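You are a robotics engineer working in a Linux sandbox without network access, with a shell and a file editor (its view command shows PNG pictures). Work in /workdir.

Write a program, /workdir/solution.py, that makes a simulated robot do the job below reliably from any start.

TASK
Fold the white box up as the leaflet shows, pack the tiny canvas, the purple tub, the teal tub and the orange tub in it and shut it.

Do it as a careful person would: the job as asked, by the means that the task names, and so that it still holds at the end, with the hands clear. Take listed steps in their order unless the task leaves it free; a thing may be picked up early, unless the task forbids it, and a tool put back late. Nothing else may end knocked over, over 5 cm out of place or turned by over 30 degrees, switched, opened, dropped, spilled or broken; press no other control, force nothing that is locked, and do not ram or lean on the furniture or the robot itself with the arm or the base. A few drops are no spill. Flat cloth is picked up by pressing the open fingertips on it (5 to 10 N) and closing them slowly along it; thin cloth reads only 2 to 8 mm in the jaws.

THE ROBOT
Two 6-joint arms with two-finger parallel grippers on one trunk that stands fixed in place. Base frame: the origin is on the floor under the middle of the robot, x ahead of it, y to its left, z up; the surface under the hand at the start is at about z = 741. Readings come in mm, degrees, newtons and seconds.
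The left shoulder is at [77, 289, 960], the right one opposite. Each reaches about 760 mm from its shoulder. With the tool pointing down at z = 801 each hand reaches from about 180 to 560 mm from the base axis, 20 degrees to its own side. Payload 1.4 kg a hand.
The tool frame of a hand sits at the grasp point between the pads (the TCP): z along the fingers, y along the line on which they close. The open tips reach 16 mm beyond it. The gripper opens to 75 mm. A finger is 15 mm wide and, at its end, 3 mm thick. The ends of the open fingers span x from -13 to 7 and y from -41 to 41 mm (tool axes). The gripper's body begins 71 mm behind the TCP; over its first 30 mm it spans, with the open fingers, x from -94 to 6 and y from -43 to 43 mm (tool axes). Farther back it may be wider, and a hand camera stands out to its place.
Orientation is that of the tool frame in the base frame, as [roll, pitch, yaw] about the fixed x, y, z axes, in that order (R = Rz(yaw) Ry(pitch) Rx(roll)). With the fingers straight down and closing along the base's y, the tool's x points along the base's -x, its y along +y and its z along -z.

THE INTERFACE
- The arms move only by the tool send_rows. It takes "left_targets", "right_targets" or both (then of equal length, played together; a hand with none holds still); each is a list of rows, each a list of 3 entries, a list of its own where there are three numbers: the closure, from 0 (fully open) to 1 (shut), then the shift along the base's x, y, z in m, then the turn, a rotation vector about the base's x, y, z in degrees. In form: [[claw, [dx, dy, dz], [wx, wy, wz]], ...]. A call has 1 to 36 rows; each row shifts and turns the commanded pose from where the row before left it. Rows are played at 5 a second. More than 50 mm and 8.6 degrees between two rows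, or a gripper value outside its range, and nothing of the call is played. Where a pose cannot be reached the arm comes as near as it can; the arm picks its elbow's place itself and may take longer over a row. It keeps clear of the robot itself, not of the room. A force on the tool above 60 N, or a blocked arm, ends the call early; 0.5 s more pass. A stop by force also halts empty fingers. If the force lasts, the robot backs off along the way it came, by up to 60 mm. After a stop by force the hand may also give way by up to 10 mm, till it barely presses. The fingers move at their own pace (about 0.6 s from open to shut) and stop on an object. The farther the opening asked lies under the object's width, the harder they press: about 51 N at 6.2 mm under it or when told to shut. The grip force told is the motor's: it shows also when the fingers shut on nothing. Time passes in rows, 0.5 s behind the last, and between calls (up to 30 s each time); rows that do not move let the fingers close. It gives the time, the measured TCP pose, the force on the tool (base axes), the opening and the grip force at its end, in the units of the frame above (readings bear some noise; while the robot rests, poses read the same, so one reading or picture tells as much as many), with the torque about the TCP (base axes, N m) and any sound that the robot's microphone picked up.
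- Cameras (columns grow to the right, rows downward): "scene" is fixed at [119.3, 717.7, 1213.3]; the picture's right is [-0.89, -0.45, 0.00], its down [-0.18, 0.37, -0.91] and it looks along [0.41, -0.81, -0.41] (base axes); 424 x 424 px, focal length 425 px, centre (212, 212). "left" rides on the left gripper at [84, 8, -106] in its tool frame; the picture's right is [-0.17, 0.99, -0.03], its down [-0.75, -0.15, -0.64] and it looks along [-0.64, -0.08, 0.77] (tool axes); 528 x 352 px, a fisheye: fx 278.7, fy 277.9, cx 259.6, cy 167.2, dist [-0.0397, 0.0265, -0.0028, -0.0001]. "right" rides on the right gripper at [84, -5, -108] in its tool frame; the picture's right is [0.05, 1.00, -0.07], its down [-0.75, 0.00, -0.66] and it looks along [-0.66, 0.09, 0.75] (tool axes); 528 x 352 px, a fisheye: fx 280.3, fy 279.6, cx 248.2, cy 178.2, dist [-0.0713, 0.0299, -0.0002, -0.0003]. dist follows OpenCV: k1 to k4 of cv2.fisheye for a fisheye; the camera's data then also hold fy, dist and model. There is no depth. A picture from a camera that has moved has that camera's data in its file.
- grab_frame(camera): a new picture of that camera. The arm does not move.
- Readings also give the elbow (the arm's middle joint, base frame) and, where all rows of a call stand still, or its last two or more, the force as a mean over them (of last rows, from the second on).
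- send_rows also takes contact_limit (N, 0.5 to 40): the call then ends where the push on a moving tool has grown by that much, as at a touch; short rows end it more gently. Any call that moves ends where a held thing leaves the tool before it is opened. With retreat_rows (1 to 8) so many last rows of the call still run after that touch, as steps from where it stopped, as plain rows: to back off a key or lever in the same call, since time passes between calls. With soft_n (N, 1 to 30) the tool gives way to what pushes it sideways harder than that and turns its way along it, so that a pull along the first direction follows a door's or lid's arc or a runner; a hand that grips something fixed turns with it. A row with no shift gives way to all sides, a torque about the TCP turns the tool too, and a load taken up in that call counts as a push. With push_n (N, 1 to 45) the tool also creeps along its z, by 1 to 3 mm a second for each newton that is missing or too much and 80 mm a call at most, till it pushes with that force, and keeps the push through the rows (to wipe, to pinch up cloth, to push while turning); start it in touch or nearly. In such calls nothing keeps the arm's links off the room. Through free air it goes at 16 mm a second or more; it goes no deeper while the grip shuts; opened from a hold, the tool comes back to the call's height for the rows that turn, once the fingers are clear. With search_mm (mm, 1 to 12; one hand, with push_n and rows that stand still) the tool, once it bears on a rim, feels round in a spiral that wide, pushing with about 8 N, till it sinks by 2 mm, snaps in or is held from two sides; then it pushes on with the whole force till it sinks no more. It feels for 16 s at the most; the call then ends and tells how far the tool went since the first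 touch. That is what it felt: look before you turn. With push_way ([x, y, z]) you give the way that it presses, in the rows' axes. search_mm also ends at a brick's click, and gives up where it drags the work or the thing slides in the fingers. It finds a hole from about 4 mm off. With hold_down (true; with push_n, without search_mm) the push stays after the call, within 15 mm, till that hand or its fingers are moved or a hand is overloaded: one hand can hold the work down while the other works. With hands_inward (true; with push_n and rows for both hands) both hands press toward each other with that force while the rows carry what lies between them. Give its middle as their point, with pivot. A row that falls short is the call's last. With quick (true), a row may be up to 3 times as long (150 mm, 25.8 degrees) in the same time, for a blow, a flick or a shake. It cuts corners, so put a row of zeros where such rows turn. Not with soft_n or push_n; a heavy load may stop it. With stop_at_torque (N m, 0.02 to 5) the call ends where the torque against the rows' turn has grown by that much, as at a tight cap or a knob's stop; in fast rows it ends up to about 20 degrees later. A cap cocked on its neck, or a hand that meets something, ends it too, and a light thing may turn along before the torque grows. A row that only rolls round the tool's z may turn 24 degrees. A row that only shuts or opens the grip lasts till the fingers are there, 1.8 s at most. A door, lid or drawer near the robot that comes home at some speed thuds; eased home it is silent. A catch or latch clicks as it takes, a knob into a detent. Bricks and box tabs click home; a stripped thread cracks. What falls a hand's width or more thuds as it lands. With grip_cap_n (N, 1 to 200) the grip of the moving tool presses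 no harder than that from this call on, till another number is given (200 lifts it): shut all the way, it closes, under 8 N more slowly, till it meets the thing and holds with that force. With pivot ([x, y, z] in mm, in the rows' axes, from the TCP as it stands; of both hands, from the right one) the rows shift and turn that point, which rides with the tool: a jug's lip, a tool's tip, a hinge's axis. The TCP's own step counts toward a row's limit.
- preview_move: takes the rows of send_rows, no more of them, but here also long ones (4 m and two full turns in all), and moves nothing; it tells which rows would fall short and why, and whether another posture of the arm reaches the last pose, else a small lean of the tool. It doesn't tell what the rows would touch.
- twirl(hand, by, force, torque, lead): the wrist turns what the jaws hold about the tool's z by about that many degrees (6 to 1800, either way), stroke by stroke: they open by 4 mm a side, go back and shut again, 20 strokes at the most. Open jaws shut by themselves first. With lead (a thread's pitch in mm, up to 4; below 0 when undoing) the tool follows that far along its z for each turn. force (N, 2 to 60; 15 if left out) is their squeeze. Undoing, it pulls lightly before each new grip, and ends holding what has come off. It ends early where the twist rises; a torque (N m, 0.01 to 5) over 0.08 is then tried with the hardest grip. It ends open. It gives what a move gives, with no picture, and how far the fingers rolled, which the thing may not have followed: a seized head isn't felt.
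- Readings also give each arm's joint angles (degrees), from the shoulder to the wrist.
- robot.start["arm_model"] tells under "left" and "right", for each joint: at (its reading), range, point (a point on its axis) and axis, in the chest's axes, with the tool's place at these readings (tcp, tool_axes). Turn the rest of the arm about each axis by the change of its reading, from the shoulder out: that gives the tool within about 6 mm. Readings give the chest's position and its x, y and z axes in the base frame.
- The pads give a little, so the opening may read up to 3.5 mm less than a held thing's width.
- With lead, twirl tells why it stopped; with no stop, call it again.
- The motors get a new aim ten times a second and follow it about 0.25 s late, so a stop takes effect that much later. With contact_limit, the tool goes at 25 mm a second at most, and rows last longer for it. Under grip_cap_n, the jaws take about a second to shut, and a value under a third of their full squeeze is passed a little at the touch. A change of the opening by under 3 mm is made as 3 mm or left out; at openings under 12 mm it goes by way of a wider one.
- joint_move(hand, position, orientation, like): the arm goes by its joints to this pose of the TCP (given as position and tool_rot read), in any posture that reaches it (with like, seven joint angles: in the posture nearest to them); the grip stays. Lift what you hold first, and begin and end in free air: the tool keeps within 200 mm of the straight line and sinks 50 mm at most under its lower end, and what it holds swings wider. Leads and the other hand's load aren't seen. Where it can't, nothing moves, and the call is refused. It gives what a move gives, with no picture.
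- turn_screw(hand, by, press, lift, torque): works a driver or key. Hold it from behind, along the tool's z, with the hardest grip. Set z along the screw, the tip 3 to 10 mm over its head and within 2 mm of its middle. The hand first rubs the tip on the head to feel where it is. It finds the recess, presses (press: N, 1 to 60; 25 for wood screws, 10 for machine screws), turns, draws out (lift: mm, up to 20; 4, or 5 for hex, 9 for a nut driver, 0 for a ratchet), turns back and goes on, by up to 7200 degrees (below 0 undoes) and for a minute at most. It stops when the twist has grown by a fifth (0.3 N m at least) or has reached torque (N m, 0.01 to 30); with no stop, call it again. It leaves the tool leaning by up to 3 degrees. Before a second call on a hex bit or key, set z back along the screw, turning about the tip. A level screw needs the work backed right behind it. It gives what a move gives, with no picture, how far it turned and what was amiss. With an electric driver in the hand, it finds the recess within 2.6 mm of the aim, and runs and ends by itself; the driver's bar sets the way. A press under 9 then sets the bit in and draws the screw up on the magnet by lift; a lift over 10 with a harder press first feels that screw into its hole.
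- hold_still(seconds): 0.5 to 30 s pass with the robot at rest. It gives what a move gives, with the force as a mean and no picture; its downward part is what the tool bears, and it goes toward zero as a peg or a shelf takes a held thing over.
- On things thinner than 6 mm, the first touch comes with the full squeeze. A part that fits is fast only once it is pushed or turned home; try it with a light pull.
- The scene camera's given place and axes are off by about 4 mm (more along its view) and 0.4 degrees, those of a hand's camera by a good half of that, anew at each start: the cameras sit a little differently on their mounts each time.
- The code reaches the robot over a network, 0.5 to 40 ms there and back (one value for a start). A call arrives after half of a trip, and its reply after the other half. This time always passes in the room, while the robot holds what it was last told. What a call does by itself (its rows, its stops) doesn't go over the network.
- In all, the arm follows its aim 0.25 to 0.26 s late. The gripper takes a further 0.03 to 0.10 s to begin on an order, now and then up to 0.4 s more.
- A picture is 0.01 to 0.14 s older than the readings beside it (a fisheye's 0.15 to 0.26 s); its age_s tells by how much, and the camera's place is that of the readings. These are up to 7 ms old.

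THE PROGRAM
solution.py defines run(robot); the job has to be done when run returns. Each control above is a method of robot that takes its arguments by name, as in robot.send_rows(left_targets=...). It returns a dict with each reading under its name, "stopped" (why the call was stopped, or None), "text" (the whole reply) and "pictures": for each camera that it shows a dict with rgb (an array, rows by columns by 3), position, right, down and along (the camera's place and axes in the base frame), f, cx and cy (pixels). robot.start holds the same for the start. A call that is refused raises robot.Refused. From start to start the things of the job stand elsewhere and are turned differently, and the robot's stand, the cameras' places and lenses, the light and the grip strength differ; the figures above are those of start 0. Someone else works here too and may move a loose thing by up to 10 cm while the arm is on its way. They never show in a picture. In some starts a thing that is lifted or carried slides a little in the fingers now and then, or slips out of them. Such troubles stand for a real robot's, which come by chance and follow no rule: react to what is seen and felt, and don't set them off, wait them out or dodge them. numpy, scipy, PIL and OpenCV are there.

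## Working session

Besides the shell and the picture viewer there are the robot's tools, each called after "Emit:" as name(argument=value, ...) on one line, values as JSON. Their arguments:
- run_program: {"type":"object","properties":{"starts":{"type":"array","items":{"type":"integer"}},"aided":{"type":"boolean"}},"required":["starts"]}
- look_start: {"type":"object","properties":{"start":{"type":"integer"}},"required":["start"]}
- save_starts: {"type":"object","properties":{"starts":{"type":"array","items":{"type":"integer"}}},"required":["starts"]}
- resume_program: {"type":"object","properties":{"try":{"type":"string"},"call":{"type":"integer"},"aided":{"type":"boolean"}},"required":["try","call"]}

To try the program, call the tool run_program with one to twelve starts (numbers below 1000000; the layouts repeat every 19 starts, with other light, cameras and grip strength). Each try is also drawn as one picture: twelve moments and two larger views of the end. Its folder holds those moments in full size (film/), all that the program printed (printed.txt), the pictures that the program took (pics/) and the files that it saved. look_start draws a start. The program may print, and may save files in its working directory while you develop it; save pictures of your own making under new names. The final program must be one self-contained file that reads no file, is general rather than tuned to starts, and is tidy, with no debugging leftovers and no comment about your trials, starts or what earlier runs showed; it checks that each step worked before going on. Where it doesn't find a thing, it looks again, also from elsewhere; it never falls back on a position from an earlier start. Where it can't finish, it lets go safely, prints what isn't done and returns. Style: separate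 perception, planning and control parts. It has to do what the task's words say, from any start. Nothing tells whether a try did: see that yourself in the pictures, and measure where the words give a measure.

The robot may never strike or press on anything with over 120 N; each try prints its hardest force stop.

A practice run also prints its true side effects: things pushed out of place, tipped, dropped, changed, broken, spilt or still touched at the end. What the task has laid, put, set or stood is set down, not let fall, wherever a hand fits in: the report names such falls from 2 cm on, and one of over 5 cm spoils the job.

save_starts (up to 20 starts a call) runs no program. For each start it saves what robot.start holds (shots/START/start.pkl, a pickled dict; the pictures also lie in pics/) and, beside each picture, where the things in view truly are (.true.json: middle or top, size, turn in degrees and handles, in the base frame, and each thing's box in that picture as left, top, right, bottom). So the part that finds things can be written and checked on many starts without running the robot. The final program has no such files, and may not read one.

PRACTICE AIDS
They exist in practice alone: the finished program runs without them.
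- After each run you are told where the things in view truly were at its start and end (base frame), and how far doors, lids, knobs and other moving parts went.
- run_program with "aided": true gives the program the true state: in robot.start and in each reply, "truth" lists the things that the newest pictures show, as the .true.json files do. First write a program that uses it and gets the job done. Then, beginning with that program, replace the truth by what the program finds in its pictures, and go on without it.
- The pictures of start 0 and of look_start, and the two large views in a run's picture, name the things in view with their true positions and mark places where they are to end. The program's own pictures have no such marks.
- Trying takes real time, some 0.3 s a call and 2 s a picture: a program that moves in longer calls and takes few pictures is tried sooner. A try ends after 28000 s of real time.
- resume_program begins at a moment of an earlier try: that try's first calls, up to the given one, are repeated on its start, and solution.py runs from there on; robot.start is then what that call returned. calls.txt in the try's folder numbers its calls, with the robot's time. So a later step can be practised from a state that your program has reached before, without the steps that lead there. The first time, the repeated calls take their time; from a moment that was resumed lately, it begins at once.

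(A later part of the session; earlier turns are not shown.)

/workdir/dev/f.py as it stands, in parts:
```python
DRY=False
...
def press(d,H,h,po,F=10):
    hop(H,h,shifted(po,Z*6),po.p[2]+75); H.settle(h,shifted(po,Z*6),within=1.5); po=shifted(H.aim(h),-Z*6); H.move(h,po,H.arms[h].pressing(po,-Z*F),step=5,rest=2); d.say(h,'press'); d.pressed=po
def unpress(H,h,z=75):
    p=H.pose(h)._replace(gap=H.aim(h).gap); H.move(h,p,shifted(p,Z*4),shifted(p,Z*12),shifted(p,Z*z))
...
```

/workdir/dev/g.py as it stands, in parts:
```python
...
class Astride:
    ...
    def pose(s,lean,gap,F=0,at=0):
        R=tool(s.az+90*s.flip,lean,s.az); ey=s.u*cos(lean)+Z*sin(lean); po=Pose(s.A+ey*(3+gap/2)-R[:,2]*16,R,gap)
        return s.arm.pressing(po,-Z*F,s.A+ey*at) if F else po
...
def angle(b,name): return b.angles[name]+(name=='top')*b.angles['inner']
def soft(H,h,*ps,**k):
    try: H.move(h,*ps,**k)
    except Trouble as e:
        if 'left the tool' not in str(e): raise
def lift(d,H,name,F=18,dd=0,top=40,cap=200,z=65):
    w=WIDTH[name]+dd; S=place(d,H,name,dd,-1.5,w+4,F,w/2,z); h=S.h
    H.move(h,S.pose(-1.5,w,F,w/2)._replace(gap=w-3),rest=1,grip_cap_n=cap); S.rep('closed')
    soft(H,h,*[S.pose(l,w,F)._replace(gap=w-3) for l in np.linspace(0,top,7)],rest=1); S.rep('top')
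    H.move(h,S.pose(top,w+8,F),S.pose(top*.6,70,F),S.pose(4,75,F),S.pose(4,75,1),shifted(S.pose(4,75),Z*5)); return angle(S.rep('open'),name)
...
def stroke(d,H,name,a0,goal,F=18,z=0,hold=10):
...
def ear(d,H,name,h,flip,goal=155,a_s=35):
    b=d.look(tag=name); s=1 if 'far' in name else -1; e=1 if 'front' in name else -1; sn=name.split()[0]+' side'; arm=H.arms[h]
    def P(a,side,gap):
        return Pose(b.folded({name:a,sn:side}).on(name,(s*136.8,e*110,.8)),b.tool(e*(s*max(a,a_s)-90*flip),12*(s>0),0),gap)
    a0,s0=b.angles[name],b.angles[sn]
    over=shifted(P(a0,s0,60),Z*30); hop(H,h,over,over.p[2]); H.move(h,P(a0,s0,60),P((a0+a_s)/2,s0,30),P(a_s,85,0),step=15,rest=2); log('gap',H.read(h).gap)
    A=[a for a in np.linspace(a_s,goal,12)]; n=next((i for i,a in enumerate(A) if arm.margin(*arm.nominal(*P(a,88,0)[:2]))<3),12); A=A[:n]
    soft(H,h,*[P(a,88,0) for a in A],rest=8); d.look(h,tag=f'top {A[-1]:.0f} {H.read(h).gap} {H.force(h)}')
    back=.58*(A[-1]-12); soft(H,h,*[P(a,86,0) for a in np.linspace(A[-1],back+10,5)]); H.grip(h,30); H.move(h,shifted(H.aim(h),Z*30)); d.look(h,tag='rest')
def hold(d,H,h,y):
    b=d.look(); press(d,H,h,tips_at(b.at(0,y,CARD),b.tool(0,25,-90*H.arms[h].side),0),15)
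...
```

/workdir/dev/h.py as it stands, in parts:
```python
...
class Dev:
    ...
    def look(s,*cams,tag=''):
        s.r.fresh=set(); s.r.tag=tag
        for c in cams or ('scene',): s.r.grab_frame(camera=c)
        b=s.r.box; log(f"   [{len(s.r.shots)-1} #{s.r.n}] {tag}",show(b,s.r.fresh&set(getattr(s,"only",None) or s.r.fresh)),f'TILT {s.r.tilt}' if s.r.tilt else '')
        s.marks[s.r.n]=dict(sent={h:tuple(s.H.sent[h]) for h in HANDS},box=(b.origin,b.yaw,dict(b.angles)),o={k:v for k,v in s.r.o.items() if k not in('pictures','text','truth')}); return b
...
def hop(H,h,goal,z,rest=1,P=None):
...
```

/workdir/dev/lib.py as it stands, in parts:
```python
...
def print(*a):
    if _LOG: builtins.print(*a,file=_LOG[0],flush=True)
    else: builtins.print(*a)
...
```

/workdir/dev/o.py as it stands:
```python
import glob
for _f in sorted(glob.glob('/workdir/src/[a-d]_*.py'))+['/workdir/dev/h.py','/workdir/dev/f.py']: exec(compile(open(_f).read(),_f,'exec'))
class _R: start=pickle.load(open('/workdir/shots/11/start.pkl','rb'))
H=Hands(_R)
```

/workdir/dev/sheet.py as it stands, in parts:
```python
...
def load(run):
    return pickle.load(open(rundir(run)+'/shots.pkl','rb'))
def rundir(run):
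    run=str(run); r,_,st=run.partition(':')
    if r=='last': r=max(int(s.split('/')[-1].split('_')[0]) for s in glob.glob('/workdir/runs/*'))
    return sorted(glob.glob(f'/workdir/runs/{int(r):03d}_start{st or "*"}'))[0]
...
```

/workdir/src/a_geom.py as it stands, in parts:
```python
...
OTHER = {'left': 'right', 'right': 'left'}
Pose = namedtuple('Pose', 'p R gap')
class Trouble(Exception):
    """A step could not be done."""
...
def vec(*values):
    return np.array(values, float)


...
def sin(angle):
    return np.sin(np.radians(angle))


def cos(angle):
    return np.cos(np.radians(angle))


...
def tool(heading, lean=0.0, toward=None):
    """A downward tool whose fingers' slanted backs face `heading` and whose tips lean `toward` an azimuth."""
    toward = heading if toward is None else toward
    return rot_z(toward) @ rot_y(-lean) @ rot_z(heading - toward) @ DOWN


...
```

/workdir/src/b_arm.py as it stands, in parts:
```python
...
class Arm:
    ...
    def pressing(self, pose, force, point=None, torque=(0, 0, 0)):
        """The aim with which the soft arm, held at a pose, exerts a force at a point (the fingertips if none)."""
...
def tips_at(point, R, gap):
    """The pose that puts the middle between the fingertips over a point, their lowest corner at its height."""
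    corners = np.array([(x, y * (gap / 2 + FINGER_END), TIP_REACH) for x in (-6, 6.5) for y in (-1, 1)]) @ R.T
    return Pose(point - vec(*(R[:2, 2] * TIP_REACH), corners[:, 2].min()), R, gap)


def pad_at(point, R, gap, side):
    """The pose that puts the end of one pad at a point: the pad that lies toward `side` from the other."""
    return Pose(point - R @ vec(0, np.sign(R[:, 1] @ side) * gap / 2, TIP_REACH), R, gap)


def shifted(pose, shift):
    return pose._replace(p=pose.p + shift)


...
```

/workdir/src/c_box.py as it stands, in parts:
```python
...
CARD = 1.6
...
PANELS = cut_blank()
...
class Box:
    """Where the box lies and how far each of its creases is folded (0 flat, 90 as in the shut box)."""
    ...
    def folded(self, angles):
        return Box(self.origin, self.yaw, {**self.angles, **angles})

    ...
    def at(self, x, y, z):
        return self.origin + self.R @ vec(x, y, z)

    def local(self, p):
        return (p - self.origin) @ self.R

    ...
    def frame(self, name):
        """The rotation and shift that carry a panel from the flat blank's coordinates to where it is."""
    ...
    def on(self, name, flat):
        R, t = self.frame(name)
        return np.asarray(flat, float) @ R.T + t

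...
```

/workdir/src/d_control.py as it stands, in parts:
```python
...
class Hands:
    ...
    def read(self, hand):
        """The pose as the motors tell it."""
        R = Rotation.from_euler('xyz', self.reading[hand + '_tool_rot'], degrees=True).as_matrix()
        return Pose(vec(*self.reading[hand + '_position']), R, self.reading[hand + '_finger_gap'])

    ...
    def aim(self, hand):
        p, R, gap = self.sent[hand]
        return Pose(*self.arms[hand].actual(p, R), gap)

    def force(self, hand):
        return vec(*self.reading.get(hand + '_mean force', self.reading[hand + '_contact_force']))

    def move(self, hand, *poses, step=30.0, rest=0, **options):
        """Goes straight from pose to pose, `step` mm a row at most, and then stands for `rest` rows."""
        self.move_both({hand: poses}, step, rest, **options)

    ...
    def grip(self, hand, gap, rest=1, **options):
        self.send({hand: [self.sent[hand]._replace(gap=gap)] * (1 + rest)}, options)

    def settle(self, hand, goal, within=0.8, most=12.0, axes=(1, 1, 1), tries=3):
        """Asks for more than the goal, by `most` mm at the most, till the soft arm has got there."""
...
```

```bash
cd /workdir/dev; ./lg | sed 's/ 747\]/]/g; s/^#.*placed[^|]*|//'
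```

```text
 [0 #291] far back ear [371.1 64.6] 3.0 fs=77 ffe=-1 ns=77 nw=89 
gap 2.4 |[1 #295] top 155 1.8 [-2.5 3.5 3.9] [369.1 63.1] 2.0 fs=93 ffe=-1 fbe=152 ns=48 TILT 3 |[2 #299] rest [369.9 62.1] 2.2 fs=78 ffe=-1 fbe=84 ns=61 |[3 #300] near back ear [369.9 62.1] 2.2 fs=78 ffe=-1 fbe=84 ns=61 
gap 4.2 |[4 #304] top 155 1.3 [-0.1 3.7 9] [369.3 62.8] 2.3 fs=78 ffe=-1 fbe=84 ns=86 nbe=154 TILT 3 |[5 #308] rest [369 61.8] 2.1 ffe=-1 fbe=84 ns=78 nbe=84 nw=89 |[6 #310] [369 62.2] 2.1 ffe=-1 fbe=84 ns=78 nbe=84 nw=89 
#313 t=400 press r aim [-0.4 -188 -19] at [-4 -162.6 2.4] F [0.3 -1.9 22.1] gap 0.0 |[7 #314] far front ear [369.1 62.3] 2.2 fbe=84 nbe=84 nw=89 
gap 2.8 |[8 #318] top 155 2.2 [-1.4 -3.1 7.7] [371.2 62.6] 1.6 fs=92 ffe=154 fbe=83 nbe=84 nw=89 TILT 3 |[9 #322] rest [371.1 63.7] 1.6 fs=78 ffe=84 fbe=83 nbe=84 nw=89 |[10 #323] near front ear [371.1 63.7] 1.6 fs=78 ffe=84 fbe=83 nbe=84 nw=89 
gap 1.1 |[11 #327] top 155 1.0 [-0.1 -2.6 0.8] [367.3 63.9] 2.6 fbe=83 ns=89 nfe=155 nbe=84 nw=89 TILT 2 |[12 #331] rest [367.2 64.6] 2.6 fbe=83 ns=78 nfe=85 nbe=84 nw=89 |[13 #333] top [367 65.4] 2.7 top=1 ffe=84 ns=78 nfe=85 nbe=84 nw=89 
[14 #338] closed gap 53.5 f 14.1 Fz 19 pin [1.1 0.1] [367.2 66.5] 2.6 top=1 ffe=84 nfe=85 nbe=84 nw=89 |[15 #340] top gap 49.7 f 0.0 Fz 22 pin [-1.2 1.6] [370.3 56.6] 2.0 top=10 inner=39 ffe=144 nfe=85 nbe=84 nw=89 |[16 #342] open gap 74.8 f 0.0 Fz -1 pin [0.2 7.5] [368.6 58.6] 2.4 inner=14 ffe=84 nfe=85 nbe=84 nw=89 |[17 #343] top [368.6 58.6] 2.4 inner=14 ffe=84 nfe=85 nbe=84 nw=89 
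#346 t=449 placed l aim [6.1 131.7 -11.6] at [-2.2 114 2.6] F [1.8 -1.2 18.9] gap 74.9
#347 ['stopped in row 7 (left hand): the held thing left the tool; the commanded pose is now the measured one'] |[18 #348] top [74 51 59] gap 61.7 f 0.5 Fz 2 pin [7.2 2.1] [365.6 59.6] 1.9 front=1 top=9 inner=32 ffe=104 nfe=85 nbe=84 nw=89 |[19 #350] [365.4 53.6] 2.4 inner=14 ffe=87 nfe=85 nbe=84 nw=89 |[20 #352] [365.4 53.6] 2.4 inner=14 ffe=87 nfe=85 nbe=84 nw=89 
#355 t=461 press r aim [0.3 -77.6 -22.6] at [-0.9 -47.6 1.7] F [0.2 0.7 20.4] gap 0.0 |[21 #356] front [391 57.5] 3.0 inner=14 fs=88 ffe=87 fbe=68 ns=78 nfe=85 nbe=84 |[22 #361] under [391 57.5] 3.0 inner=14 fs=88 ffe=87 fbe=68 ns=78 nfe=85 nbe=84 |[23 #363] (22, 45) [2.4 3.5 -0.5] 0.0 [391 57.3] 3.0 front=13 top=14 inner=38 fs=88 ffe=87 fbe=68 ns=78 nfe=85 nbe=84 |[24 #365] (55, 55) [0.9 2 0.5] 4.1 [390.9 57.4] 3.1 front=58 top=10 inner=38 fs=88 ffe=87 fbe=68 ns=78 nfe=85 nbe=84 |[25 #367] (88, 60) [-0.6 0.8 2.3] 68.7 [391.1 57.4] 3.0 front=90 top=12 inner=43 fs=88 ffe=90 fbe=68 ns=77 nfe=95 nbe=84 |[26 #369] (90, 90) [0.1 5.3 5.7] 58.9 [391 57.2] 2.9 front=92 top=16 inner=66 fs=88 ffe=136 fbe=68 ns=80 nfe=102 nbe=84 |[27 #371] (90, 125) [1.6 16.2 29.1] 37.2 [391 55.5] 3.0 front=91 top=18 inner=79 fs=88 ffe=133 fbe=68 ns=84 nfe=100 nbe=84 |[28 #373] (90, 155) [-0.4 15.3 36.5] 33.7 [391 55.1] 2.9 front=91 top=13 inner=85 fs=89 ffe=133 fbe=68 ns=84 nfe=100 nbe=84 |[29 #375] (90, 178) [1 12.1 43.6] 32.3 [391 55] 2.8 front=91 top=12 inner=88 fs=91 ffe=134 fbe=68 ns=84 nfe=100 nbe=84 |[31 #378] pinch 30.0 [391 54.6] 2.9 front=91 top=-12 inner=114 fs=92 ffe=129 fbe=68 ns=85 nfe=96 nbe=84 |[33 #382] rest [391.1 54.7] 2.8 front=78 top=3 inner=76 fs=88 ffe=89 fbe=68 ns=78 nfe=87 nbe=84 |[36 #385] [391.1 54.7] 2.8 front=78 top=3 inner=76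 fs=88 ffe=89 fbe=68 ns=78 nfe=87 nbe=84 
```

```bash
cd /workdir/dev; python3 sheet.py last "[15,25,26,27,29,30,31,32,33]" 0.8
```

```text
(no output)
```

View /workdir/v/s.png

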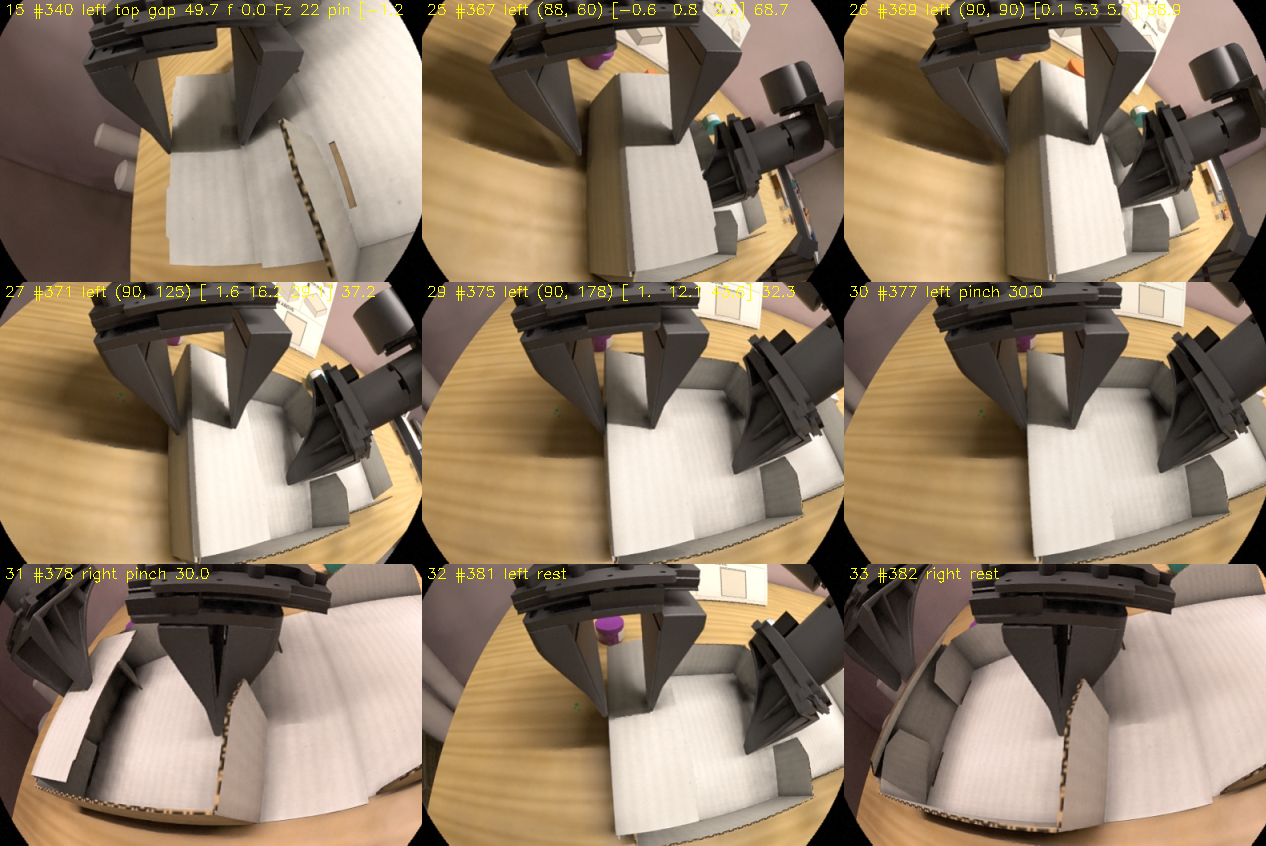

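```bash
cd /workdir/dev; cat > z.py <<'EOF'
import pickle,sys,cv2,numpy as np
from sheet import rundir
S=pickle.load(open(rundir(sys.argv[1])+'/shots.pkl','rb')); out=[]
for i,x0,y0,x1,y1 in eval(sys.argv[2]):
    im=S[i]['pic']['rgb'][y0:y1,x0:x1,::-1]; k=float(sys.argv[3])/im.shape[0]; out.append(cv2.resize(im,(int(im.shape[1]*k),int(sys.argv[3])),interpolation=cv2.INTER_CUBIC))
cv2.imwrite('/workdir/v/s.png',np.hstack(out))
EOF
python3 z.py last "[(31,20,60,220,330),(33,20,60,220,330),(34,100,130,330,330)]" 480; python3 - <<'EOF'
import pickle
S=pickle.load(open('/workdir/runs/030_start11/shots.pkl','rb'))
for i in (25,26,27):
    for n in ('left front ear','left side','front wall','wall top','inner wall'):
        t=S[i]['T'].get(n); print(i,n,t and {k:t[k] for k in t if k in('centre','foot_top_z','pivot','now')})
EOF
```

```text
25 left front ear {'centre': [444.0, 137.0, 775.0], 'pivot': [474.0, 139.0, 775.0], 'now': 89.7}
25 left side {'centre': [478.0, 62.0, 774.0], 'pivot': [477.0, 62.0, 748.0], 'now': 87.9}
25 front wall {'centre': [387.0, 137.0, 774.0], 'pivot': [387.0, 137.0, 748.0], 'now': 90.1}
25 wall top {'centre': [387.0, 136.0, 803.0], 'pivot': [387.0, 137.0, 800.0], 'now': 11.6}
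25 inner wall {'centre': [388.0, 115.0, 820.0], 'pivot': [387.0, 136.0, 805.0], 'now': 43.3}
26 left front ear {'centre': [455.0, 117.0, 775.0], 'pivot': [474.0, 139.0, 775.0], 'now': 136.2}
26 left side {'centre': [478.0, 62.0, 774.0], 'pivot': [477.0, 61.0, 748.0], 'now': 87.7}
26 front wall {'centre': [387.0, 136.0, 774.0], 'pivot': [387.0, 137.0, 748.0], 'now': 91.7}
26 wall top {'centre': [387.0, 134.0, 803.0], 'pivot': [387.0, 135.0, 800.0], 'now': 16.3}
26 inner wall {'centre': [388.0, 108.0, 808.0], 'pivot': [387.0, 134.0, 805.0], 'now': 65.7}
27 left front ear {'centre': [453.0, 116.0, 775.0], 'pivot': [474.0, 137.0, 775.0], 'now': 132.9}
27 left side {'centre': [478.0, 60.0, 774.0], 'pivot': [477.0, 60.0, 748.0], 'now': 88.2}
27 front wall {'centre': [387.0, 134.0, 774.0], 'pivot': [387.0, 135.0, 748.0], 'now': 91.3}
27 wall top {'centre': [387.0, 133.0, 803.0], 'pivot': [387.0, 134.0, 800.0], 'now': 18.5}
27 inner wall {'centre': [388.0, 107.0, 801.0], 'pivot': [387.0, 132.0, 805.0], 'now': 79.0}
```

View /workdir/v/s.png

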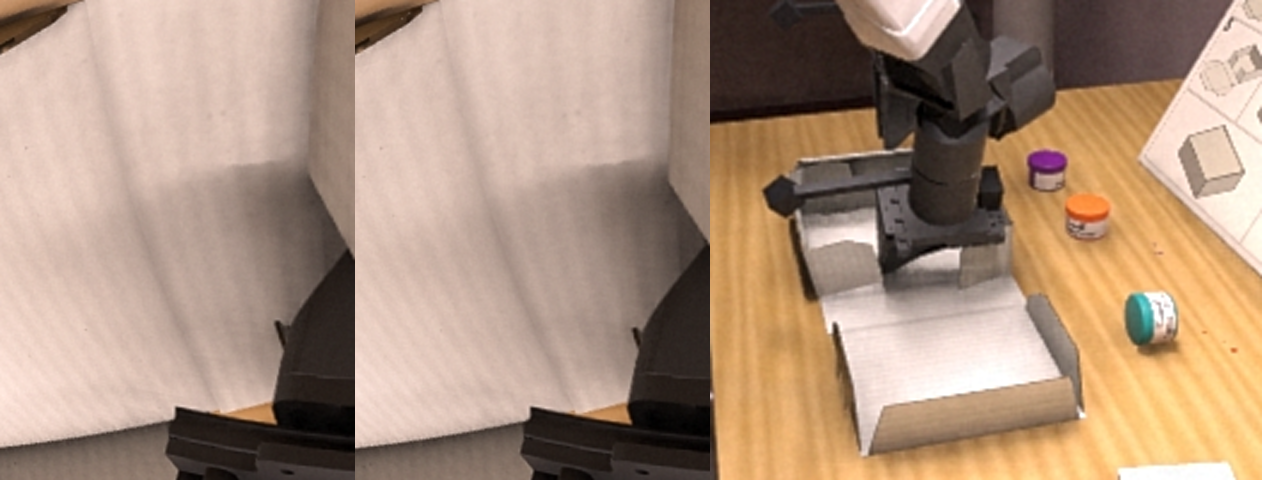

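```bash
cd /workdir/dev; sed -i "s/im=S\[i\]\['pic'\]\['rgb'\]\[y0/im=(S[i]['pic']['rgb'] if S[i]['cam']=='scene' else S[i]['pic']['rgb'][::-1,::-1])[y0/" z.py; python3 - <<'EOF'
s=open('g.py').read()
s=s[:s.index('def hold(')]+'''def hold(d,H,h,y,lean=25,x=0):
    b=d.look(); press(d,H,h,tips_at(b.at(x,y,CARD),b.tool(0,lean,-90*H.arms[h].side),0),15)
def front(d,H,h=L):
    b=d.look(tag='front'); m0=angle(b,'top')
    def P(f,m,back=0):
        t=m*.22; c=b.folded({'front':f,'top':t,'inner':m-t}); n=-c.frame('inner')[0][:,2]
        T=c.on('inner',(0,186,0))+b.R@vec(0,back-3,-16) if f+m<70 else c.on('inner',(0,170,0))+n*np.interp(m,(60,100),(3.5,0))
        T[2]=max(T[2],b.origin[2]+4); lean=np.interp(f+m,(70,170,230,268),(40,15,12,0)); t=b.local(T)
        gap=0 if m<62 else min(70,(81+np.interp(m,(110,150),(22,0))-t[1])/cos(lean))
        return pad_at(T,b.tool(0,lean,-90),gap,-b.R@Y)
    st=P(0,m0,22); hop(H,h,st,st.p[2]+60); H.settle(h,st,within=1.5); H.move(h,P(0,m0),step=8); d.look(h,tag='under')
    last=(0,m0)
    for nxt in ((18,48),(55,52),(84,60),(88,80),(88,95),(88,110),(88,125),(89,140),(90,160),(90,178)):
        soft(H,h,*[P(*fm) for fm in np.linspace(last,nxt,4)[1:]],step=10); last=nxt; d.look(OTHER[h],tag=f'{nxt} {H.force(h)} {H.read(h).gap}')
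    H.grip(h,0,rest=3); d.look(h,OTHER[h],tag=f'pinch {H.read(h).gap}')
    H.move(h,H.arms[h].pressing(H.aim(h),-Z*25),step=4,rest=2); d.look(h,OTHER[h],tag=f'down {H.read(h).gap} {H.force(h)}'); H.move(h,H.pose(h)._replace(gap=0))
    H.grip(h,40); H.move(h,shifted(H.aim(h),Z*65)); d.look(h,OTHER[h],tag='rest')
'''
open('g.py','w').write(s)
EOF
cat > x1.py <<'EOF'
START=11; RESUME=(30,350)
def main(d,H):
    d.only=[n for n in PANELS if 'side' in n or 'front' in n]+['top','inner']
    H.move(L,shifted(H.aim(L),Z*50))
    hold(d,H,Rr,-38,15,-10); front(d,H)
    d.only=None; d.look('scene',L,Rr)
EOF
./mx f.py g.py x1.py | head
```

```text
calls
392
```

Emit:
resume_program(try="030_start11", call=350, aided=true)

```text
start 11: the program ran to its end; ended at 489 s after 35 calls; force stops 1, the hardest at 69 N; side effects: kit box is still touched; kit box front is still touched; kit box inner is still touched; picture: runs/031_start11/film.png
truly, at the start (base frame, mm): white box middle [379.0, 136.0, 748.0], turned -178.0 degrees; tiny canvas middle [520.0, -329.0, 756.0], turned -7.0 degrees; white box inside top [380.0, 135.0, 749.0], turned -178.0 degrees; purple tub middle [561.0, 151.0, 763.0], turned 79.0 degrees; teal tub middle [564.0, -135.0, 763.0], turned 59.0 degrees; orange tub middle [572.0, 44.0, 763.0], turned -57.0 degrees; white box right side middle [267.0, 133.0, 748.0], turned to -0.0 degrees (shut 90.0, open 0.0); white box right back ear middle [271.0, 28.0, 748.0], turned to 0.0 degrees (shut 90.0, open 0.0); white box back wall middle [382.0, 30.0, 748.0], turned to -0.0 degrees (shut 90.0, open 0.0); white box right front ear middle [265.0, 239.0, 748.0], turned to -0.0 degrees (shut 90.0, open 0.0); white box front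 wall middle [376.0, 242.0, 748.0], turned to -0.0 degrees (shut 90.0, open 0.0); white box right lid wing middle [283.0, -78.0, 748.0], turned to 0.0 degrees (shut 90.0, open 0.0); white box lid flap middle [388.0, -170.0, 748.0], turned to 0.0 degrees (shut 90.0, open 0.0); white box wall top middle [376.0, 270.0, 748.0], turned to -0.0 degrees (shut 90.0, open 0.0); white box lid middle [385.0, -72.0, 748.0], turned to 0.0 degrees (shut 90.0, open 0.0); white box left side middle [492.0, 139.0, 748.0], turned to -0.0 degrees (shut 90.0, open 0.0)
truly, at the end (base frame, mm): white box middle [362.0, 50.0, 748.0], turned -177.0 degrees; tiny canvas middle [520.0, -329.0, 756.0], turned -7.0 degrees; white box inside top [362.0, 48.0, 749.0], turned -177.0 degrees; purple tub middle [561.0, 151.0, 763.0], turned 79.0 degrees; teal tub middle [569.0, -139.0, 768.0], turned 88.0 degrees; orange tub middle [572.0, 44.0, 763.0], turned -57.0 degrees; white box inner wall middle [359.0, 96.0, 803.0], turned to 80.3 degrees (shut 90.0, open 0.0); white box wall top middle [358.0, 122.0, 802.0], turned to 5.9 degrees (shut 90.0, open 0.0); white box front wall middle [357.0, 126.0, 774.0], turned to 96.9 degrees (shut 90.0, open 0.0); white box back wall middle [368.0, -56.0, 748.0], turned to 0.0 degrees (shut 90.0, open 0.0); white box right back ear middle [304.0, -34.0, 778.0], turned to 84.0 degrees (shut 90.0, open 0.0); white box left front ear middle [427.0, 110.0, 777.0], turned to 133.4 degrees (shut 90.0, open 0.0); white box left back ear middle [429.0, -29.0, 778.0], turned to 80.6 degrees (shut 90.0, open 0.0); white box right front ear middle [290.0, 103.0, 777.0], turned to 133.3 degrees (shut 90.0, open 0.0); white box right side middle [272.0, 45.0, 774.0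], turned to 81.8 degrees (shut 90.0, open 0.0); white box left side middle [451.0, 55.0, 774.0], turned to 81.8 degrees (shut 90.0, open 0.0)
truly, parts that move: white box right side turns from 90 (shut) to 0 (open) degrees: -0 at the start, -0 to 89.4 on the way, 81.8 at the end; white box right back ear turns from 90 (shut) to 0 (open) degrees: 0 at the start, 0 to 154 on the way, 84 at the end; white box back wall turns from 90 (shut) to 0 (open) degrees: -0 at the start, -11.1 to 3 on the way, 0 at the end; white box right front ear turns from 90 (shut) to 0 (open) degrees: -0 at the start, -0 to 155 on the way, 133.3 at the end; white box front wall turns from 90 (shut) to 0 (open) degrees: -0 at the start, -12.5 to 100 on the way, 96.9 at the end; white box right lid wing turns from 90 (shut) to 0 (open) degrees: 0 at the start, 0 to 89 on the way, 88.9 at the end; white box lid flap turns from 90 (shut) to 0 (open) degrees: 0 at the start, 0 to 82.5 on the way, 82.4 at the end; white box wall top turns from 90 (shut) to 0 (open) degrees: -0 at the start, -14.9 to 20.4 on the way, 5.9 at the end
```

```bash
cd /workdir/dev; ./lg | sed 's/ 747\]/]/g; s/^#.*placed[^|]*|//'
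```

```text
 [0 #352] [365.4 53.6] 2.4 inner=14 ffe=87 nfe=85 
#356 t=462 press r aim [-7.5 -63.3 -17.5] at [-10.9 -38.9 1.3] F [0.1 0.5 19.2] gap 0.0 |[1 #357] front [365.5 53.6] 2.4 inner=14 fs=62 ffe=87 ns=78 nfe=85 |[2 #361] under [365.5 53.6] 2.4 inner=14 fs=62 ffe=87 ns=78 nfe=85 |[3 #363] (18, 48) [1.2 2.9 -1.1] 0.0 [365.6 53.3] 2.4 front=11 top=12 inner=36 fs=62 ffe=87 ns=78 nfe=85 |[4 #365] (55, 52) [0.2 2.1 -0.4] 0.0 [365.6 53.2] 2.4 front=51 top=13 inner=44 fs=62 ffe=87 ns=78 nfe=85 |[5 #367] (84, 60) [-1.8 1 2.7] 0.0 [365.6 53.3] 2.5 front=94 top=8 inner=32 fs=63 ffe=104 ns=77 nfe=106 |[6 #369] (88, 80) [0.2 -0.7 2.8] 58.2 [365.9 53.2] 2.4 front=98 top=13 inner=52 fs=71 ffe=119 ns=73 nfe=118 |[7 #371] (88, 95) [-0.5 1 10.4] 58.2 [365.8 53.2] 2.5 front=100 top=14 inner=55 fs=75 ffe=125 ns=75 nfe=124 |[8 #373] (88, 110) [0.6 4.9 19] 58.2 [365.8 53.3] 2.4 front=100 top=17 inner=54 fs=76 ffe=128 ns=76 nfe=127 |[9 #375] (88, 125) [-0.1 8.7 28.8] 45.5 [365.8 53.2] 2.5 front=100 top=20 inner=53 fs=77 ffe=130 ns=77 nfe=129 |[10 #377] (89, 140) [1 11.6 31.9] 41.2 [365.7 53.3] 2.4 front=100 top=6 inner=71 fs=77 ffe=129 ns=77 nfe=129 |[11 #379] (90, 160) [3 12.6 41.4] 39.2 [365.7 53.2] 2.4 front=100 top=6 inner=73 fs=79 ffe=133 ns=79 nfe=133 |[12 #381] (90, 178) [1 10.5 45.9] 37.5 [365.7 53.1] 2.4 front=100 inner=80 fs=79 ffe=135 ns=79 nfe=135 |[14 #384] pinch 35.6 [365.4 52.7] 2.3 front=100 top=-15 inner=97 fs=80 ffe=137 ns=80 nfe=137 
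#385 ['stops so far: 1, the hardest at 69 N', 'stopped in row 3 (left hand): the force on the tool passed its limit at 69 N (the readings are from after the stop); the commanded pose is now the measured one']
ERR (Trouble('a move ended early: stopped in row 3 (left hand): the force on the tool passed its limit at 69 N (the readings are from after the stop); the commanded pose is now the measured one'), [528, 692, 686, 378, 385, 425])
```

```bash
cd /workdir/dev; python3 - <<'EOF'
s=open('g.py').read()
s=s[:s.index('def front(')]+'''def front(d,H,h=L):
    b=d.look(tag='front'); m0=angle(b,'top')
    def P(f,m,back=0):
        t=max(min(14,(m-m0)*.4),m-102); c=b.folded({'front':f,'top':t,'inner':m-t}); n=-c.frame('inner')[0][:,2]
        T=c.on('inner',(0,186,0))+b.R@vec(0,back,-10) if f+m<70 else c.on('inner',(0,176,0))+n*np.interp(f+m,(70,160),(3.5,0))
        T[2]=max(T[2],b.origin[2]+3); lean=np.interp(f+m,(70,160,230,268),(40,15,12,0)); t=b.local(T)
        gap=0 if m<100 else min(70,(81+np.interp(m,(110,140),(8,0))-t[1])/cos(lean))
        if f>50 and m<100: gap=60
        return H.arms[h].pressing(pad_at(T,b.tool(0,lean,-90),gap,-b.R@Y),-b.R@vec(0,cos(f),sin(f))*min(3.5,(m-m0)/8),T)
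    st=P(0,m0,20); hop(H,h,st,st.p[2]+60); H.settle(h,st,within=1.5); H.move(h,P(0,m0),step=8); d.look(h,tag='under')
    last=(0,m0)
    for nxt in ((5,45),(10,70),(45,74),(86,74),(88,90),(88,105),(88,120),(89,140),(90,160),(90,178)):
        soft(H,h,*[P(*fm) for fm in np.linspace(last,nxt,4)[1:]],step=10); last=nxt; d.look(OTHER[h],tag=f'{nxt} {H.force(h)} {H.read(h).gap}')
        if H.force(h)[2]>25: raise Trouble('jam')
    H.grip(h,0,rest=3); d.look(h,OTHER[h],tag=f'pinch {H.read(h).gap}')
    H.move(h,H.arms[h].pressing(H.pose(h)._replace(gap=0),-Z*22),step=4,rest=2); d.look(h,OTHER[h],tag=f'down {H.read(h).gap} {H.force(h)}'); H.move(h,H.pose(h)._replace(gap=0))
    H.grip(h,40); H.move(h,shifted(H.aim(h),Z*65)); d.look(h,OTHER[h],tag='rest')
'''
open('g.py','w').write(s)
EOF
sed -i 's/hold(d,H,Rr,-38,15,-10)/hold(d,H,Rr,-38,15,-25)/' x1.py
./mx f.py g.py x1.py | head
```

```text
calls
392
```

Emit:
resume_program(try="030_start11", call=350, aided=true)

```text
start 11: the program ran to its end; ended at 477 s after 24 calls; force stops 0; side effects: kit box is still touched; kit box inner is still touched; picture: runs/032_start11/film.png
truly, at the start (base frame, mm): white box middle [379.0, 136.0, 748.0], turned -178.0 degrees; tiny canvas middle [520.0, -329.0, 756.0], turned -7.0 degrees; white box inside top [380.0, 135.0, 749.0], turned -178.0 degrees; purple tub middle [561.0, 151.0, 763.0], turned 79.0 degrees; teal tub middle [564.0, -135.0, 763.0], turned 59.0 degrees; orange tub middle [572.0, 44.0, 763.0], turned -57.0 degrees; white box right side middle [267.0, 133.0, 748.0], turned to -0.0 degrees (shut 90.0, open 0.0); white box right back ear middle [271.0, 28.0, 748.0], turned to 0.0 degrees (shut 90.0, open 0.0); white box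 back wall middle [382.0, 30.0, 748.0], turned to -0.0 degrees (shut 90.0, open 0.0); white box right front ear middle [265.0, 239.0, 748.0], turned to -0.0 degrees (shut 90.0, open 0.0); white box front wall middle [376.0, 242.0, 748.0], turned to -0.0 degrees (shut 90.0, open 0.0); white box right lid wing middle [283.0, -78.0, 748.0], turned to 0.0 degrees (shut 90.0, open 0.0); white box lid flap middle [388.0, -170.0, 748.0], turned to 0.0 degrees (shut 90.0, open 0.0); white box wall top middle [376.0, 270.0, 748.0], turned to -0.0 degrees (shut 90.0, open 0.0); white box lid middle [385.0, -72.0, 748.0], turned to 0.0 degrees (shut 90.0, open 0.0); white box left side middle [492.0, 139.0, 748.0], turned to -0.0 degrees (shut 90.0, open 0.0)
truly, at the end (base frame, mm): white box middle [366.0, 53.0, 748.0], turned -178.0 degrees; tiny canvas middle [520.0, -329.0, 756.0], turned -7.0 degrees; white box inside top [366.0, 52.0, 749.0], turned -178.0 degrees; purple tub middle [561.0, 151.0, 763.0], turned 79.0 degrees; teal tub middle [569.0, -139.0, 768.0], turned 88.0 degrees; orange tub middle [572.0, 44.0, 763.0], turned -57.0 degrees; white box wall top middle [363.0, 126.0, 802.0], turned to 23.6 degrees (shut 90.0, open 0.0); white box inner wall middle [364.0, 99.0, 808.0], turned to 51.5 degrees (shut 90.0, open 0.0); white box front wall middle [362.0, 130.0, 774.0], turned to 96.6 degrees (shut 90.0, open 0.0); white box right back ear middle [305.0, -29.0, 779.0], turned to 84.0 degrees (shut 90.0, open 0.0); white box back wall middle [370.0, -52.0, 748.0], turned to 0.0 degrees (shut 90.0, open 0.0); white box left front ear middle [435.0, 115.0, 780.0], turned to 129.6 degrees (shut 90.0, open 0.0); white box right front ear middle [297.0, 114.0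, 779.0], turned to 118.5 degrees (shut 90.0, open 0.0); white box right side middle [274.0, 50.0, 774.0], turned to 78.0 degrees (shut 90.0, open 0.0); white box left back ear middle [436.0, -25.0, 781.0], turned to 82.6 degrees (shut 90.0, open 0.0); white box left side middle [459.0, 57.0, 773.0], turned to 72.7 degrees (shut 90.0, open 0.0)
truly, parts that move: white box right side turns from 90 (shut) to 0 (open) degrees: -0 at the start, -0 to 78 on the way, 78 at the end; white box right back ear turns from 90 (shut) to 0 (open) degrees: 0 at the start, 0 to 84 on the way, 84 at the end; white box back wall turns from 90 (shut) to 0 (open) degrees: -0 at the start, -0 to -0 on the way, 0 at the end; white box right front ear turns from 90 (shut) to 0 (open) degrees: -0 at the start, -0 to 118.5 on the way, 118.5 at the end; white box front wall turns from 90 (shut) to 0 (open) degrees: -0 at the start, -0 to 96.6 on the way, 96.6 at the end; white box right lid wing turns from 90 (shut) to 0 (open) degrees: 0 at the start, 0 to 88.9 on the way, 88.9 at the end; white box lid flap turns from 90 (shut) to 0 (open) degrees: 0 at the start, 0 to 0 on the way, 0 at the end; white box wall top turns from 90 (shut) to 0 (open) degrees: -0 at the start, -0 to 23.6 on the way, 23.6 at the end
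```

```bash
cd /workdir/dev; ./lg | sed 's/ 747\]/]/g; s/^#.*placed[^|]*|//'
```

```text
 [0 #352] [365.4 53.6] 2.4 inner=14 ffe=87 nfe=85 
#356 t=462 press r aim [-22.8 -63.3 -16.6] at [-26.7 -38.7 1.2] F [-0.9 0.3 19] gap 0.0 |[1 #357] front [365.5 53.6] 2.4 inner=14 fs=62 ffe=87 ns=78 nfe=85 |[2 #362] under [365.5 53.6] 2.4 inner=14 fs=62 ffe=87 ns=78 nfe=85 |[3 #364] (5, 45) [-0.6 1.6 -0.4] 0.0 [365.6 53.3] 2.4 front=8 top=10 inner=32 fs=62 ffe=87 ns=78 nfe=85 |[4 #366] (10, 70) [1.8 2.3 -0.4] 0.0 [365.5 53.4] 2.4 front=17 top=15 inner=49 fs=62 ffe=87 ns=78 nfe=85 |[5 #368] (45, 74) [-2.2 2.8 2.1] 0.0 [365.6 53.4] 2.4 front=54 top=14 inner=54 fs=62 ffe=87 ns=78 nfe=85 |[6 #370] (86, 74) [-2.5 0.6 3.5] 59.9 [365.7 53.3] 2.4 front=95 top=14 inner=54 fs=67 ffe=120 ns=77 nfe=112 |[7 #372] (88, 90) [1 5.9 16.9] 59.6 [365.7 53.2] 2.4 front=96 top=18 inner=54 fs=70 ffe=125 ns=77 nfe=115 |[8 #374] (88, 105) [1.7 11.9 29] 49.4 [365.7 53.2] 2.4 front=97 top=24 inner=52 fs=73 ffe=130 ns=78 nfe=118 
ERR (Trouble('jam'), [528, 694, 686])
```

```bash
cd /workdir/dev; cat > k3.py <<'EOF'
from o import *
import sys
r=glob.glob(f'/workdir/runs/{sys.argv[1]}_*')[0]; S=pickle.load(open(r+'/shots.pkl','rb')); M=pickle.load(open(r+'/marks.pkl','rb')); h='left'
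for s in S[2:]:
    H.reading=s['o']; H.sent={k:Pose(*v) for k,v in M[s['n']]['sent'].items()}; H.arms[h].errors=s['extra'][h]; b=Box(*s['box'])
    f=lambda p:p.p+p.R@vec(0,-p.gap/2-3,16)
    R,t=b.frame('inner'); T=f(H.pose(h)); print(s['tag'][:9],'aim',b.local(f(H.aim(h))),'at',b.local(T),'on panel',(T-t)@R-vec(0,136.3,0))
EOF
python3 k3.py 032; python3 sheet.py last "[1,2,4,6,7,8]" 0.8
```

```text
under aim [ -0.  182.2   4.9] at [ -2.4 197.8   1.2] on panel [ -2.4  59.5 -14.9]
(5, 45) [ aim [ -0.7 158.2  42.2] at [  2.8 159.8  35.4] on panel [ 2.8 35.7 -0.7]
(10, 70)  aim [ -0.3 135.7  57.2] at [  4.  138.1  51.4] on panel [ 4.  33.7  1.4]
(45, 74)  aim [ 1.3 95.1 79.2] at [ 3.3 94.  76.2] on panel [ 3.3 34.2  0.7]
(86, 74)  aim [ 0.3 47.8 67.6] at [ 2.8 42.1 69.1] on panel [ 2.8 33.8 -1.3]
(88, 90)  aim [ 0.2 43.7 55.4] at [ 0.9 38.9 64.4] on panel [ 0.9 34.1  0.3]
(88, 105) aim [ 0.3 44.1 45.5] at [-1.4 37.1 60.1] on panel [-1.4 34.4  2.1]
```

View /workdir/v/s.png

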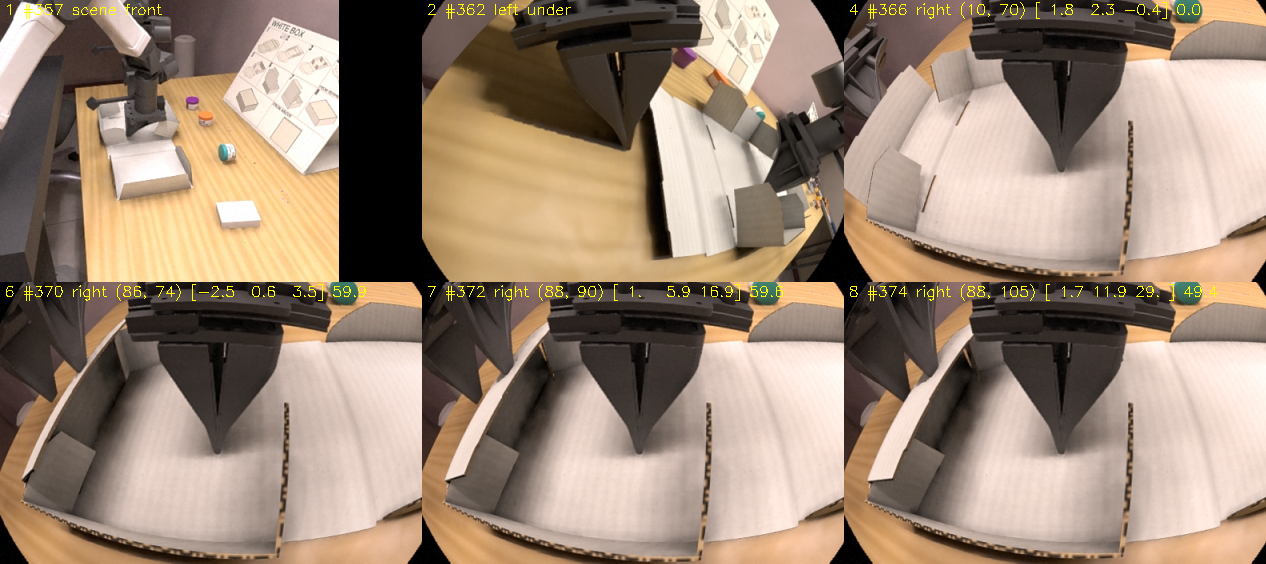

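```bash
cd /workdir/dev; python3 - <<'EOF'
s=open('g.py').read()
s=s.replace("def front(d,H,h=L):","def front(d,H,h=L,ff=80):").replace("(0,176,0)","(0,169,0)").replace("min(3.5,(m-m0)/8)","min(2,(m-m0)/8)").replace("b.origin[2]+3)","b.origin[2]+6)")
s=s.replace("((5,45),(10,70),(45,74),(86,74),(88,90),(88,105),(88,120),(89,140),(90,160),(90,178))","((10,70),(45,74),(ff,74),(ff,95),(ff,110),(ff+2,125),(ff+5,140),(90,160),(90,178))")
s=s.replace("over=shifted(P(a0,s0,60),Z*30); hop(H,h,over,over.p[2])","over=shifted(P(a0,s0,60),Z*30); hop(H,h,over,over.p[2]+20)").replace("H.grip(h,30); H.move(h,shifted(H.aim(h),Z*30))","H.grip(h,30); H.move(h,shifted(H.aim(h),Z*40))")
open('g.py','w').write(s)
EOF
cat > x1.py <<'EOF'
START=11; RESUME=(29,285)
def main(d,H):
    d.only=['top','inner']
    a=lift(d,H,'top',top=46,dd=-3)+12*DRY; a=stroke(d,H,'top',a,90); H.move(L,shifted(H.aim(L),Z*50))
    d.only=[n for n in PANELS if 'side' in n or 'back' in n]
    hold(d,H,L,110,10); ear(d,H,'far back ear',Rr,1,140); ear(d,H,'near back ear',Rr,-1,140); unpress(H,L)
    d.only=[n for n in PANELS if 'side' in n or 'front' in n]+['top','inner']
    hold(d,H,Rr,-165); ear(d,H,'far front ear',L,1,130); ear(d,H,'near front ear',L,-1,130); unpress(H,Rr)
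    hold(d,H,Rr,-38,15,-20); front(d,H)
    d.only=None; d.look('scene',L,Rr)
EOF
./mx f.py g.py x1.py | head
```

```text
calls
384
```

Emit:
resume_program(try="029_start11", call=285, aided=true)

```text
start 11: the program ran to its end; ended at 480 s after 90 calls; force stops 0; side effects: kit box is still touched; kit box front is still touched; kit box inner is still touched; picture: runs/033_start11/film.png
truly, at the start (base frame, mm): white box middle [379.0, 136.0, 748.0], turned -178.0 degrees; tiny canvas middle [520.0, -329.0, 756.0], turned -7.0 degrees; white box inside top [380.0, 135.0, 749.0], turned -178.0 degrees; purple tub middle [561.0, 151.0, 763.0], turned 79.0 degrees; teal tub middle [564.0, -135.0, 763.0], turned 59.0 degrees; orange tub middle [572.0, 44.0, 763.0], turned -57.0 degrees; white box right side middle [267.0, 133.0, 748.0], turned to -0.0 degrees (shut 90.0, open 0.0); white box right back ear middle [271.0, 28.0, 748.0], turned to 0.0 degrees (shut 90.0, open 0.0); white box back wall middle [382.0, 30.0, 748.0], turned to -0.0 degrees (shut 90.0, open 0.0); white box right front ear middle [265.0, 239.0, 748.0], turned to -0.0 degrees (shut 90.0, open 0.0); white box front wall middle [376.0, 242.0, 748.0], turned to -0.0 degrees (shut 90.0, open 0.0); white box right lid wing middle [283.0, -78.0, 748.0], turned to 0.0 degrees (shut 90.0, open 0.0); white box lid flap middle [388.0, -170.0, 748.0], turned to 0.0 degrees (shut 90.0, open 0.0); white box wall top middle [376.0, 270.0, 748.0], turned to -0.0 degrees (shut 90.0, open 0.0); white box lid middle [385.0, -72.0, 748.0], turned to 0.0 degrees (shut 90.0, open 0.0); white box left side middle [492.0, 139.0, 748.0], turned to -0.0 degrees (shut 90.0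, open 0.0)
truly, at the end (base frame, mm): white box middle [367.0, 49.0, 748.0], turned -179.0 degrees; tiny canvas middle [520.0, -329.0, 756.0], turned -7.0 degrees; white box inside top [367.0, 48.0, 749.0], turned -179.0 degrees; purple tub middle [561.0, 151.0, 763.0], turned 79.0 degrees; teal tub middle [569.0, -139.0, 768.0], turned 88.0 degrees; orange tub middle [572.0, 44.0, 763.0], turned -57.0 degrees; white box wall top middle [365.0, 125.0, 803.0], turned to 0.1 degrees (shut 90.0, open 0.0); white box inner wall middle [366.0, 99.0, 804.0], turned to 88.3 degrees (shut 90.0, open 0.0); white box front wall middle [365.0, 127.0, 774.0], turned to 94.5 degrees (shut 90.0, open 0.0); white box right back ear middle [306.0, -36.0, 777.0], turned to 75.0 degrees (shut 90.0, open 0.0); white box back wall middle [369.0, -56.0, 748.0], turned to 0.0 degrees (shut 90.0, open 0.0); white box left front ear middle [430.0, 113.0, 777.0], turned to 120.6 degrees (shut 90.0, open 0.0); white box right front ear middle [301.0, 110.0, 777.0], turned to 120.5 degrees (shut 90.0, open 0.0); white box right side middle [277.0, 47.0, 774.0], turned to 81.9 degrees (shut 90.0, open 0.0); white box left back ear middle [432.0, -33.0, 777.0], turned to 75.0 degrees (shut 90.0, open 0.0); white box left side middle [456.0, 51.0, 774.0], turned to 82.0 degrees (shut 90.0, open 0.0)
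truly, parts that move: white box right side turns from 90 (shut) to 0 (open) degrees: -0 at the start, -0 to 87.4 on the way, 81.9 at the end; white box right back ear turns from 90 (shut) to 0 (open) degrees: 0 at the start, 0 to 137.8 on the way, 75 at the end; white box back wall turns from 90 (shut) to 0 (open) degrees: -0 at the start, -9.1 to 0.5 on the way, 0 at the end; white box right front ear turns from 90 (shut) to 0 (open) degrees: -0 at the start, -0 to 129.2 on the way, 120.5 at the end; white box front wall turns from 90 (shut) to 0 (open) degrees: -0 at the start, -0.1 to 94.6 on the way, 94.5 at the end; white box right lid wing turns from 90 (shut) to 0 (open) degrees: 0 at the start, 0 to 89 on the way, 88.9 at the end; white box lid flap turns from 90 (shut) to 0 (open) degrees: 0 at the start, 0 to 82.5 on the way, 82.1 at the end; white box wall top turns from 90 (shut) to 0 (open) degrees: -0 at the start, -0 to 12.3 on the way, 0.1 at the end
```

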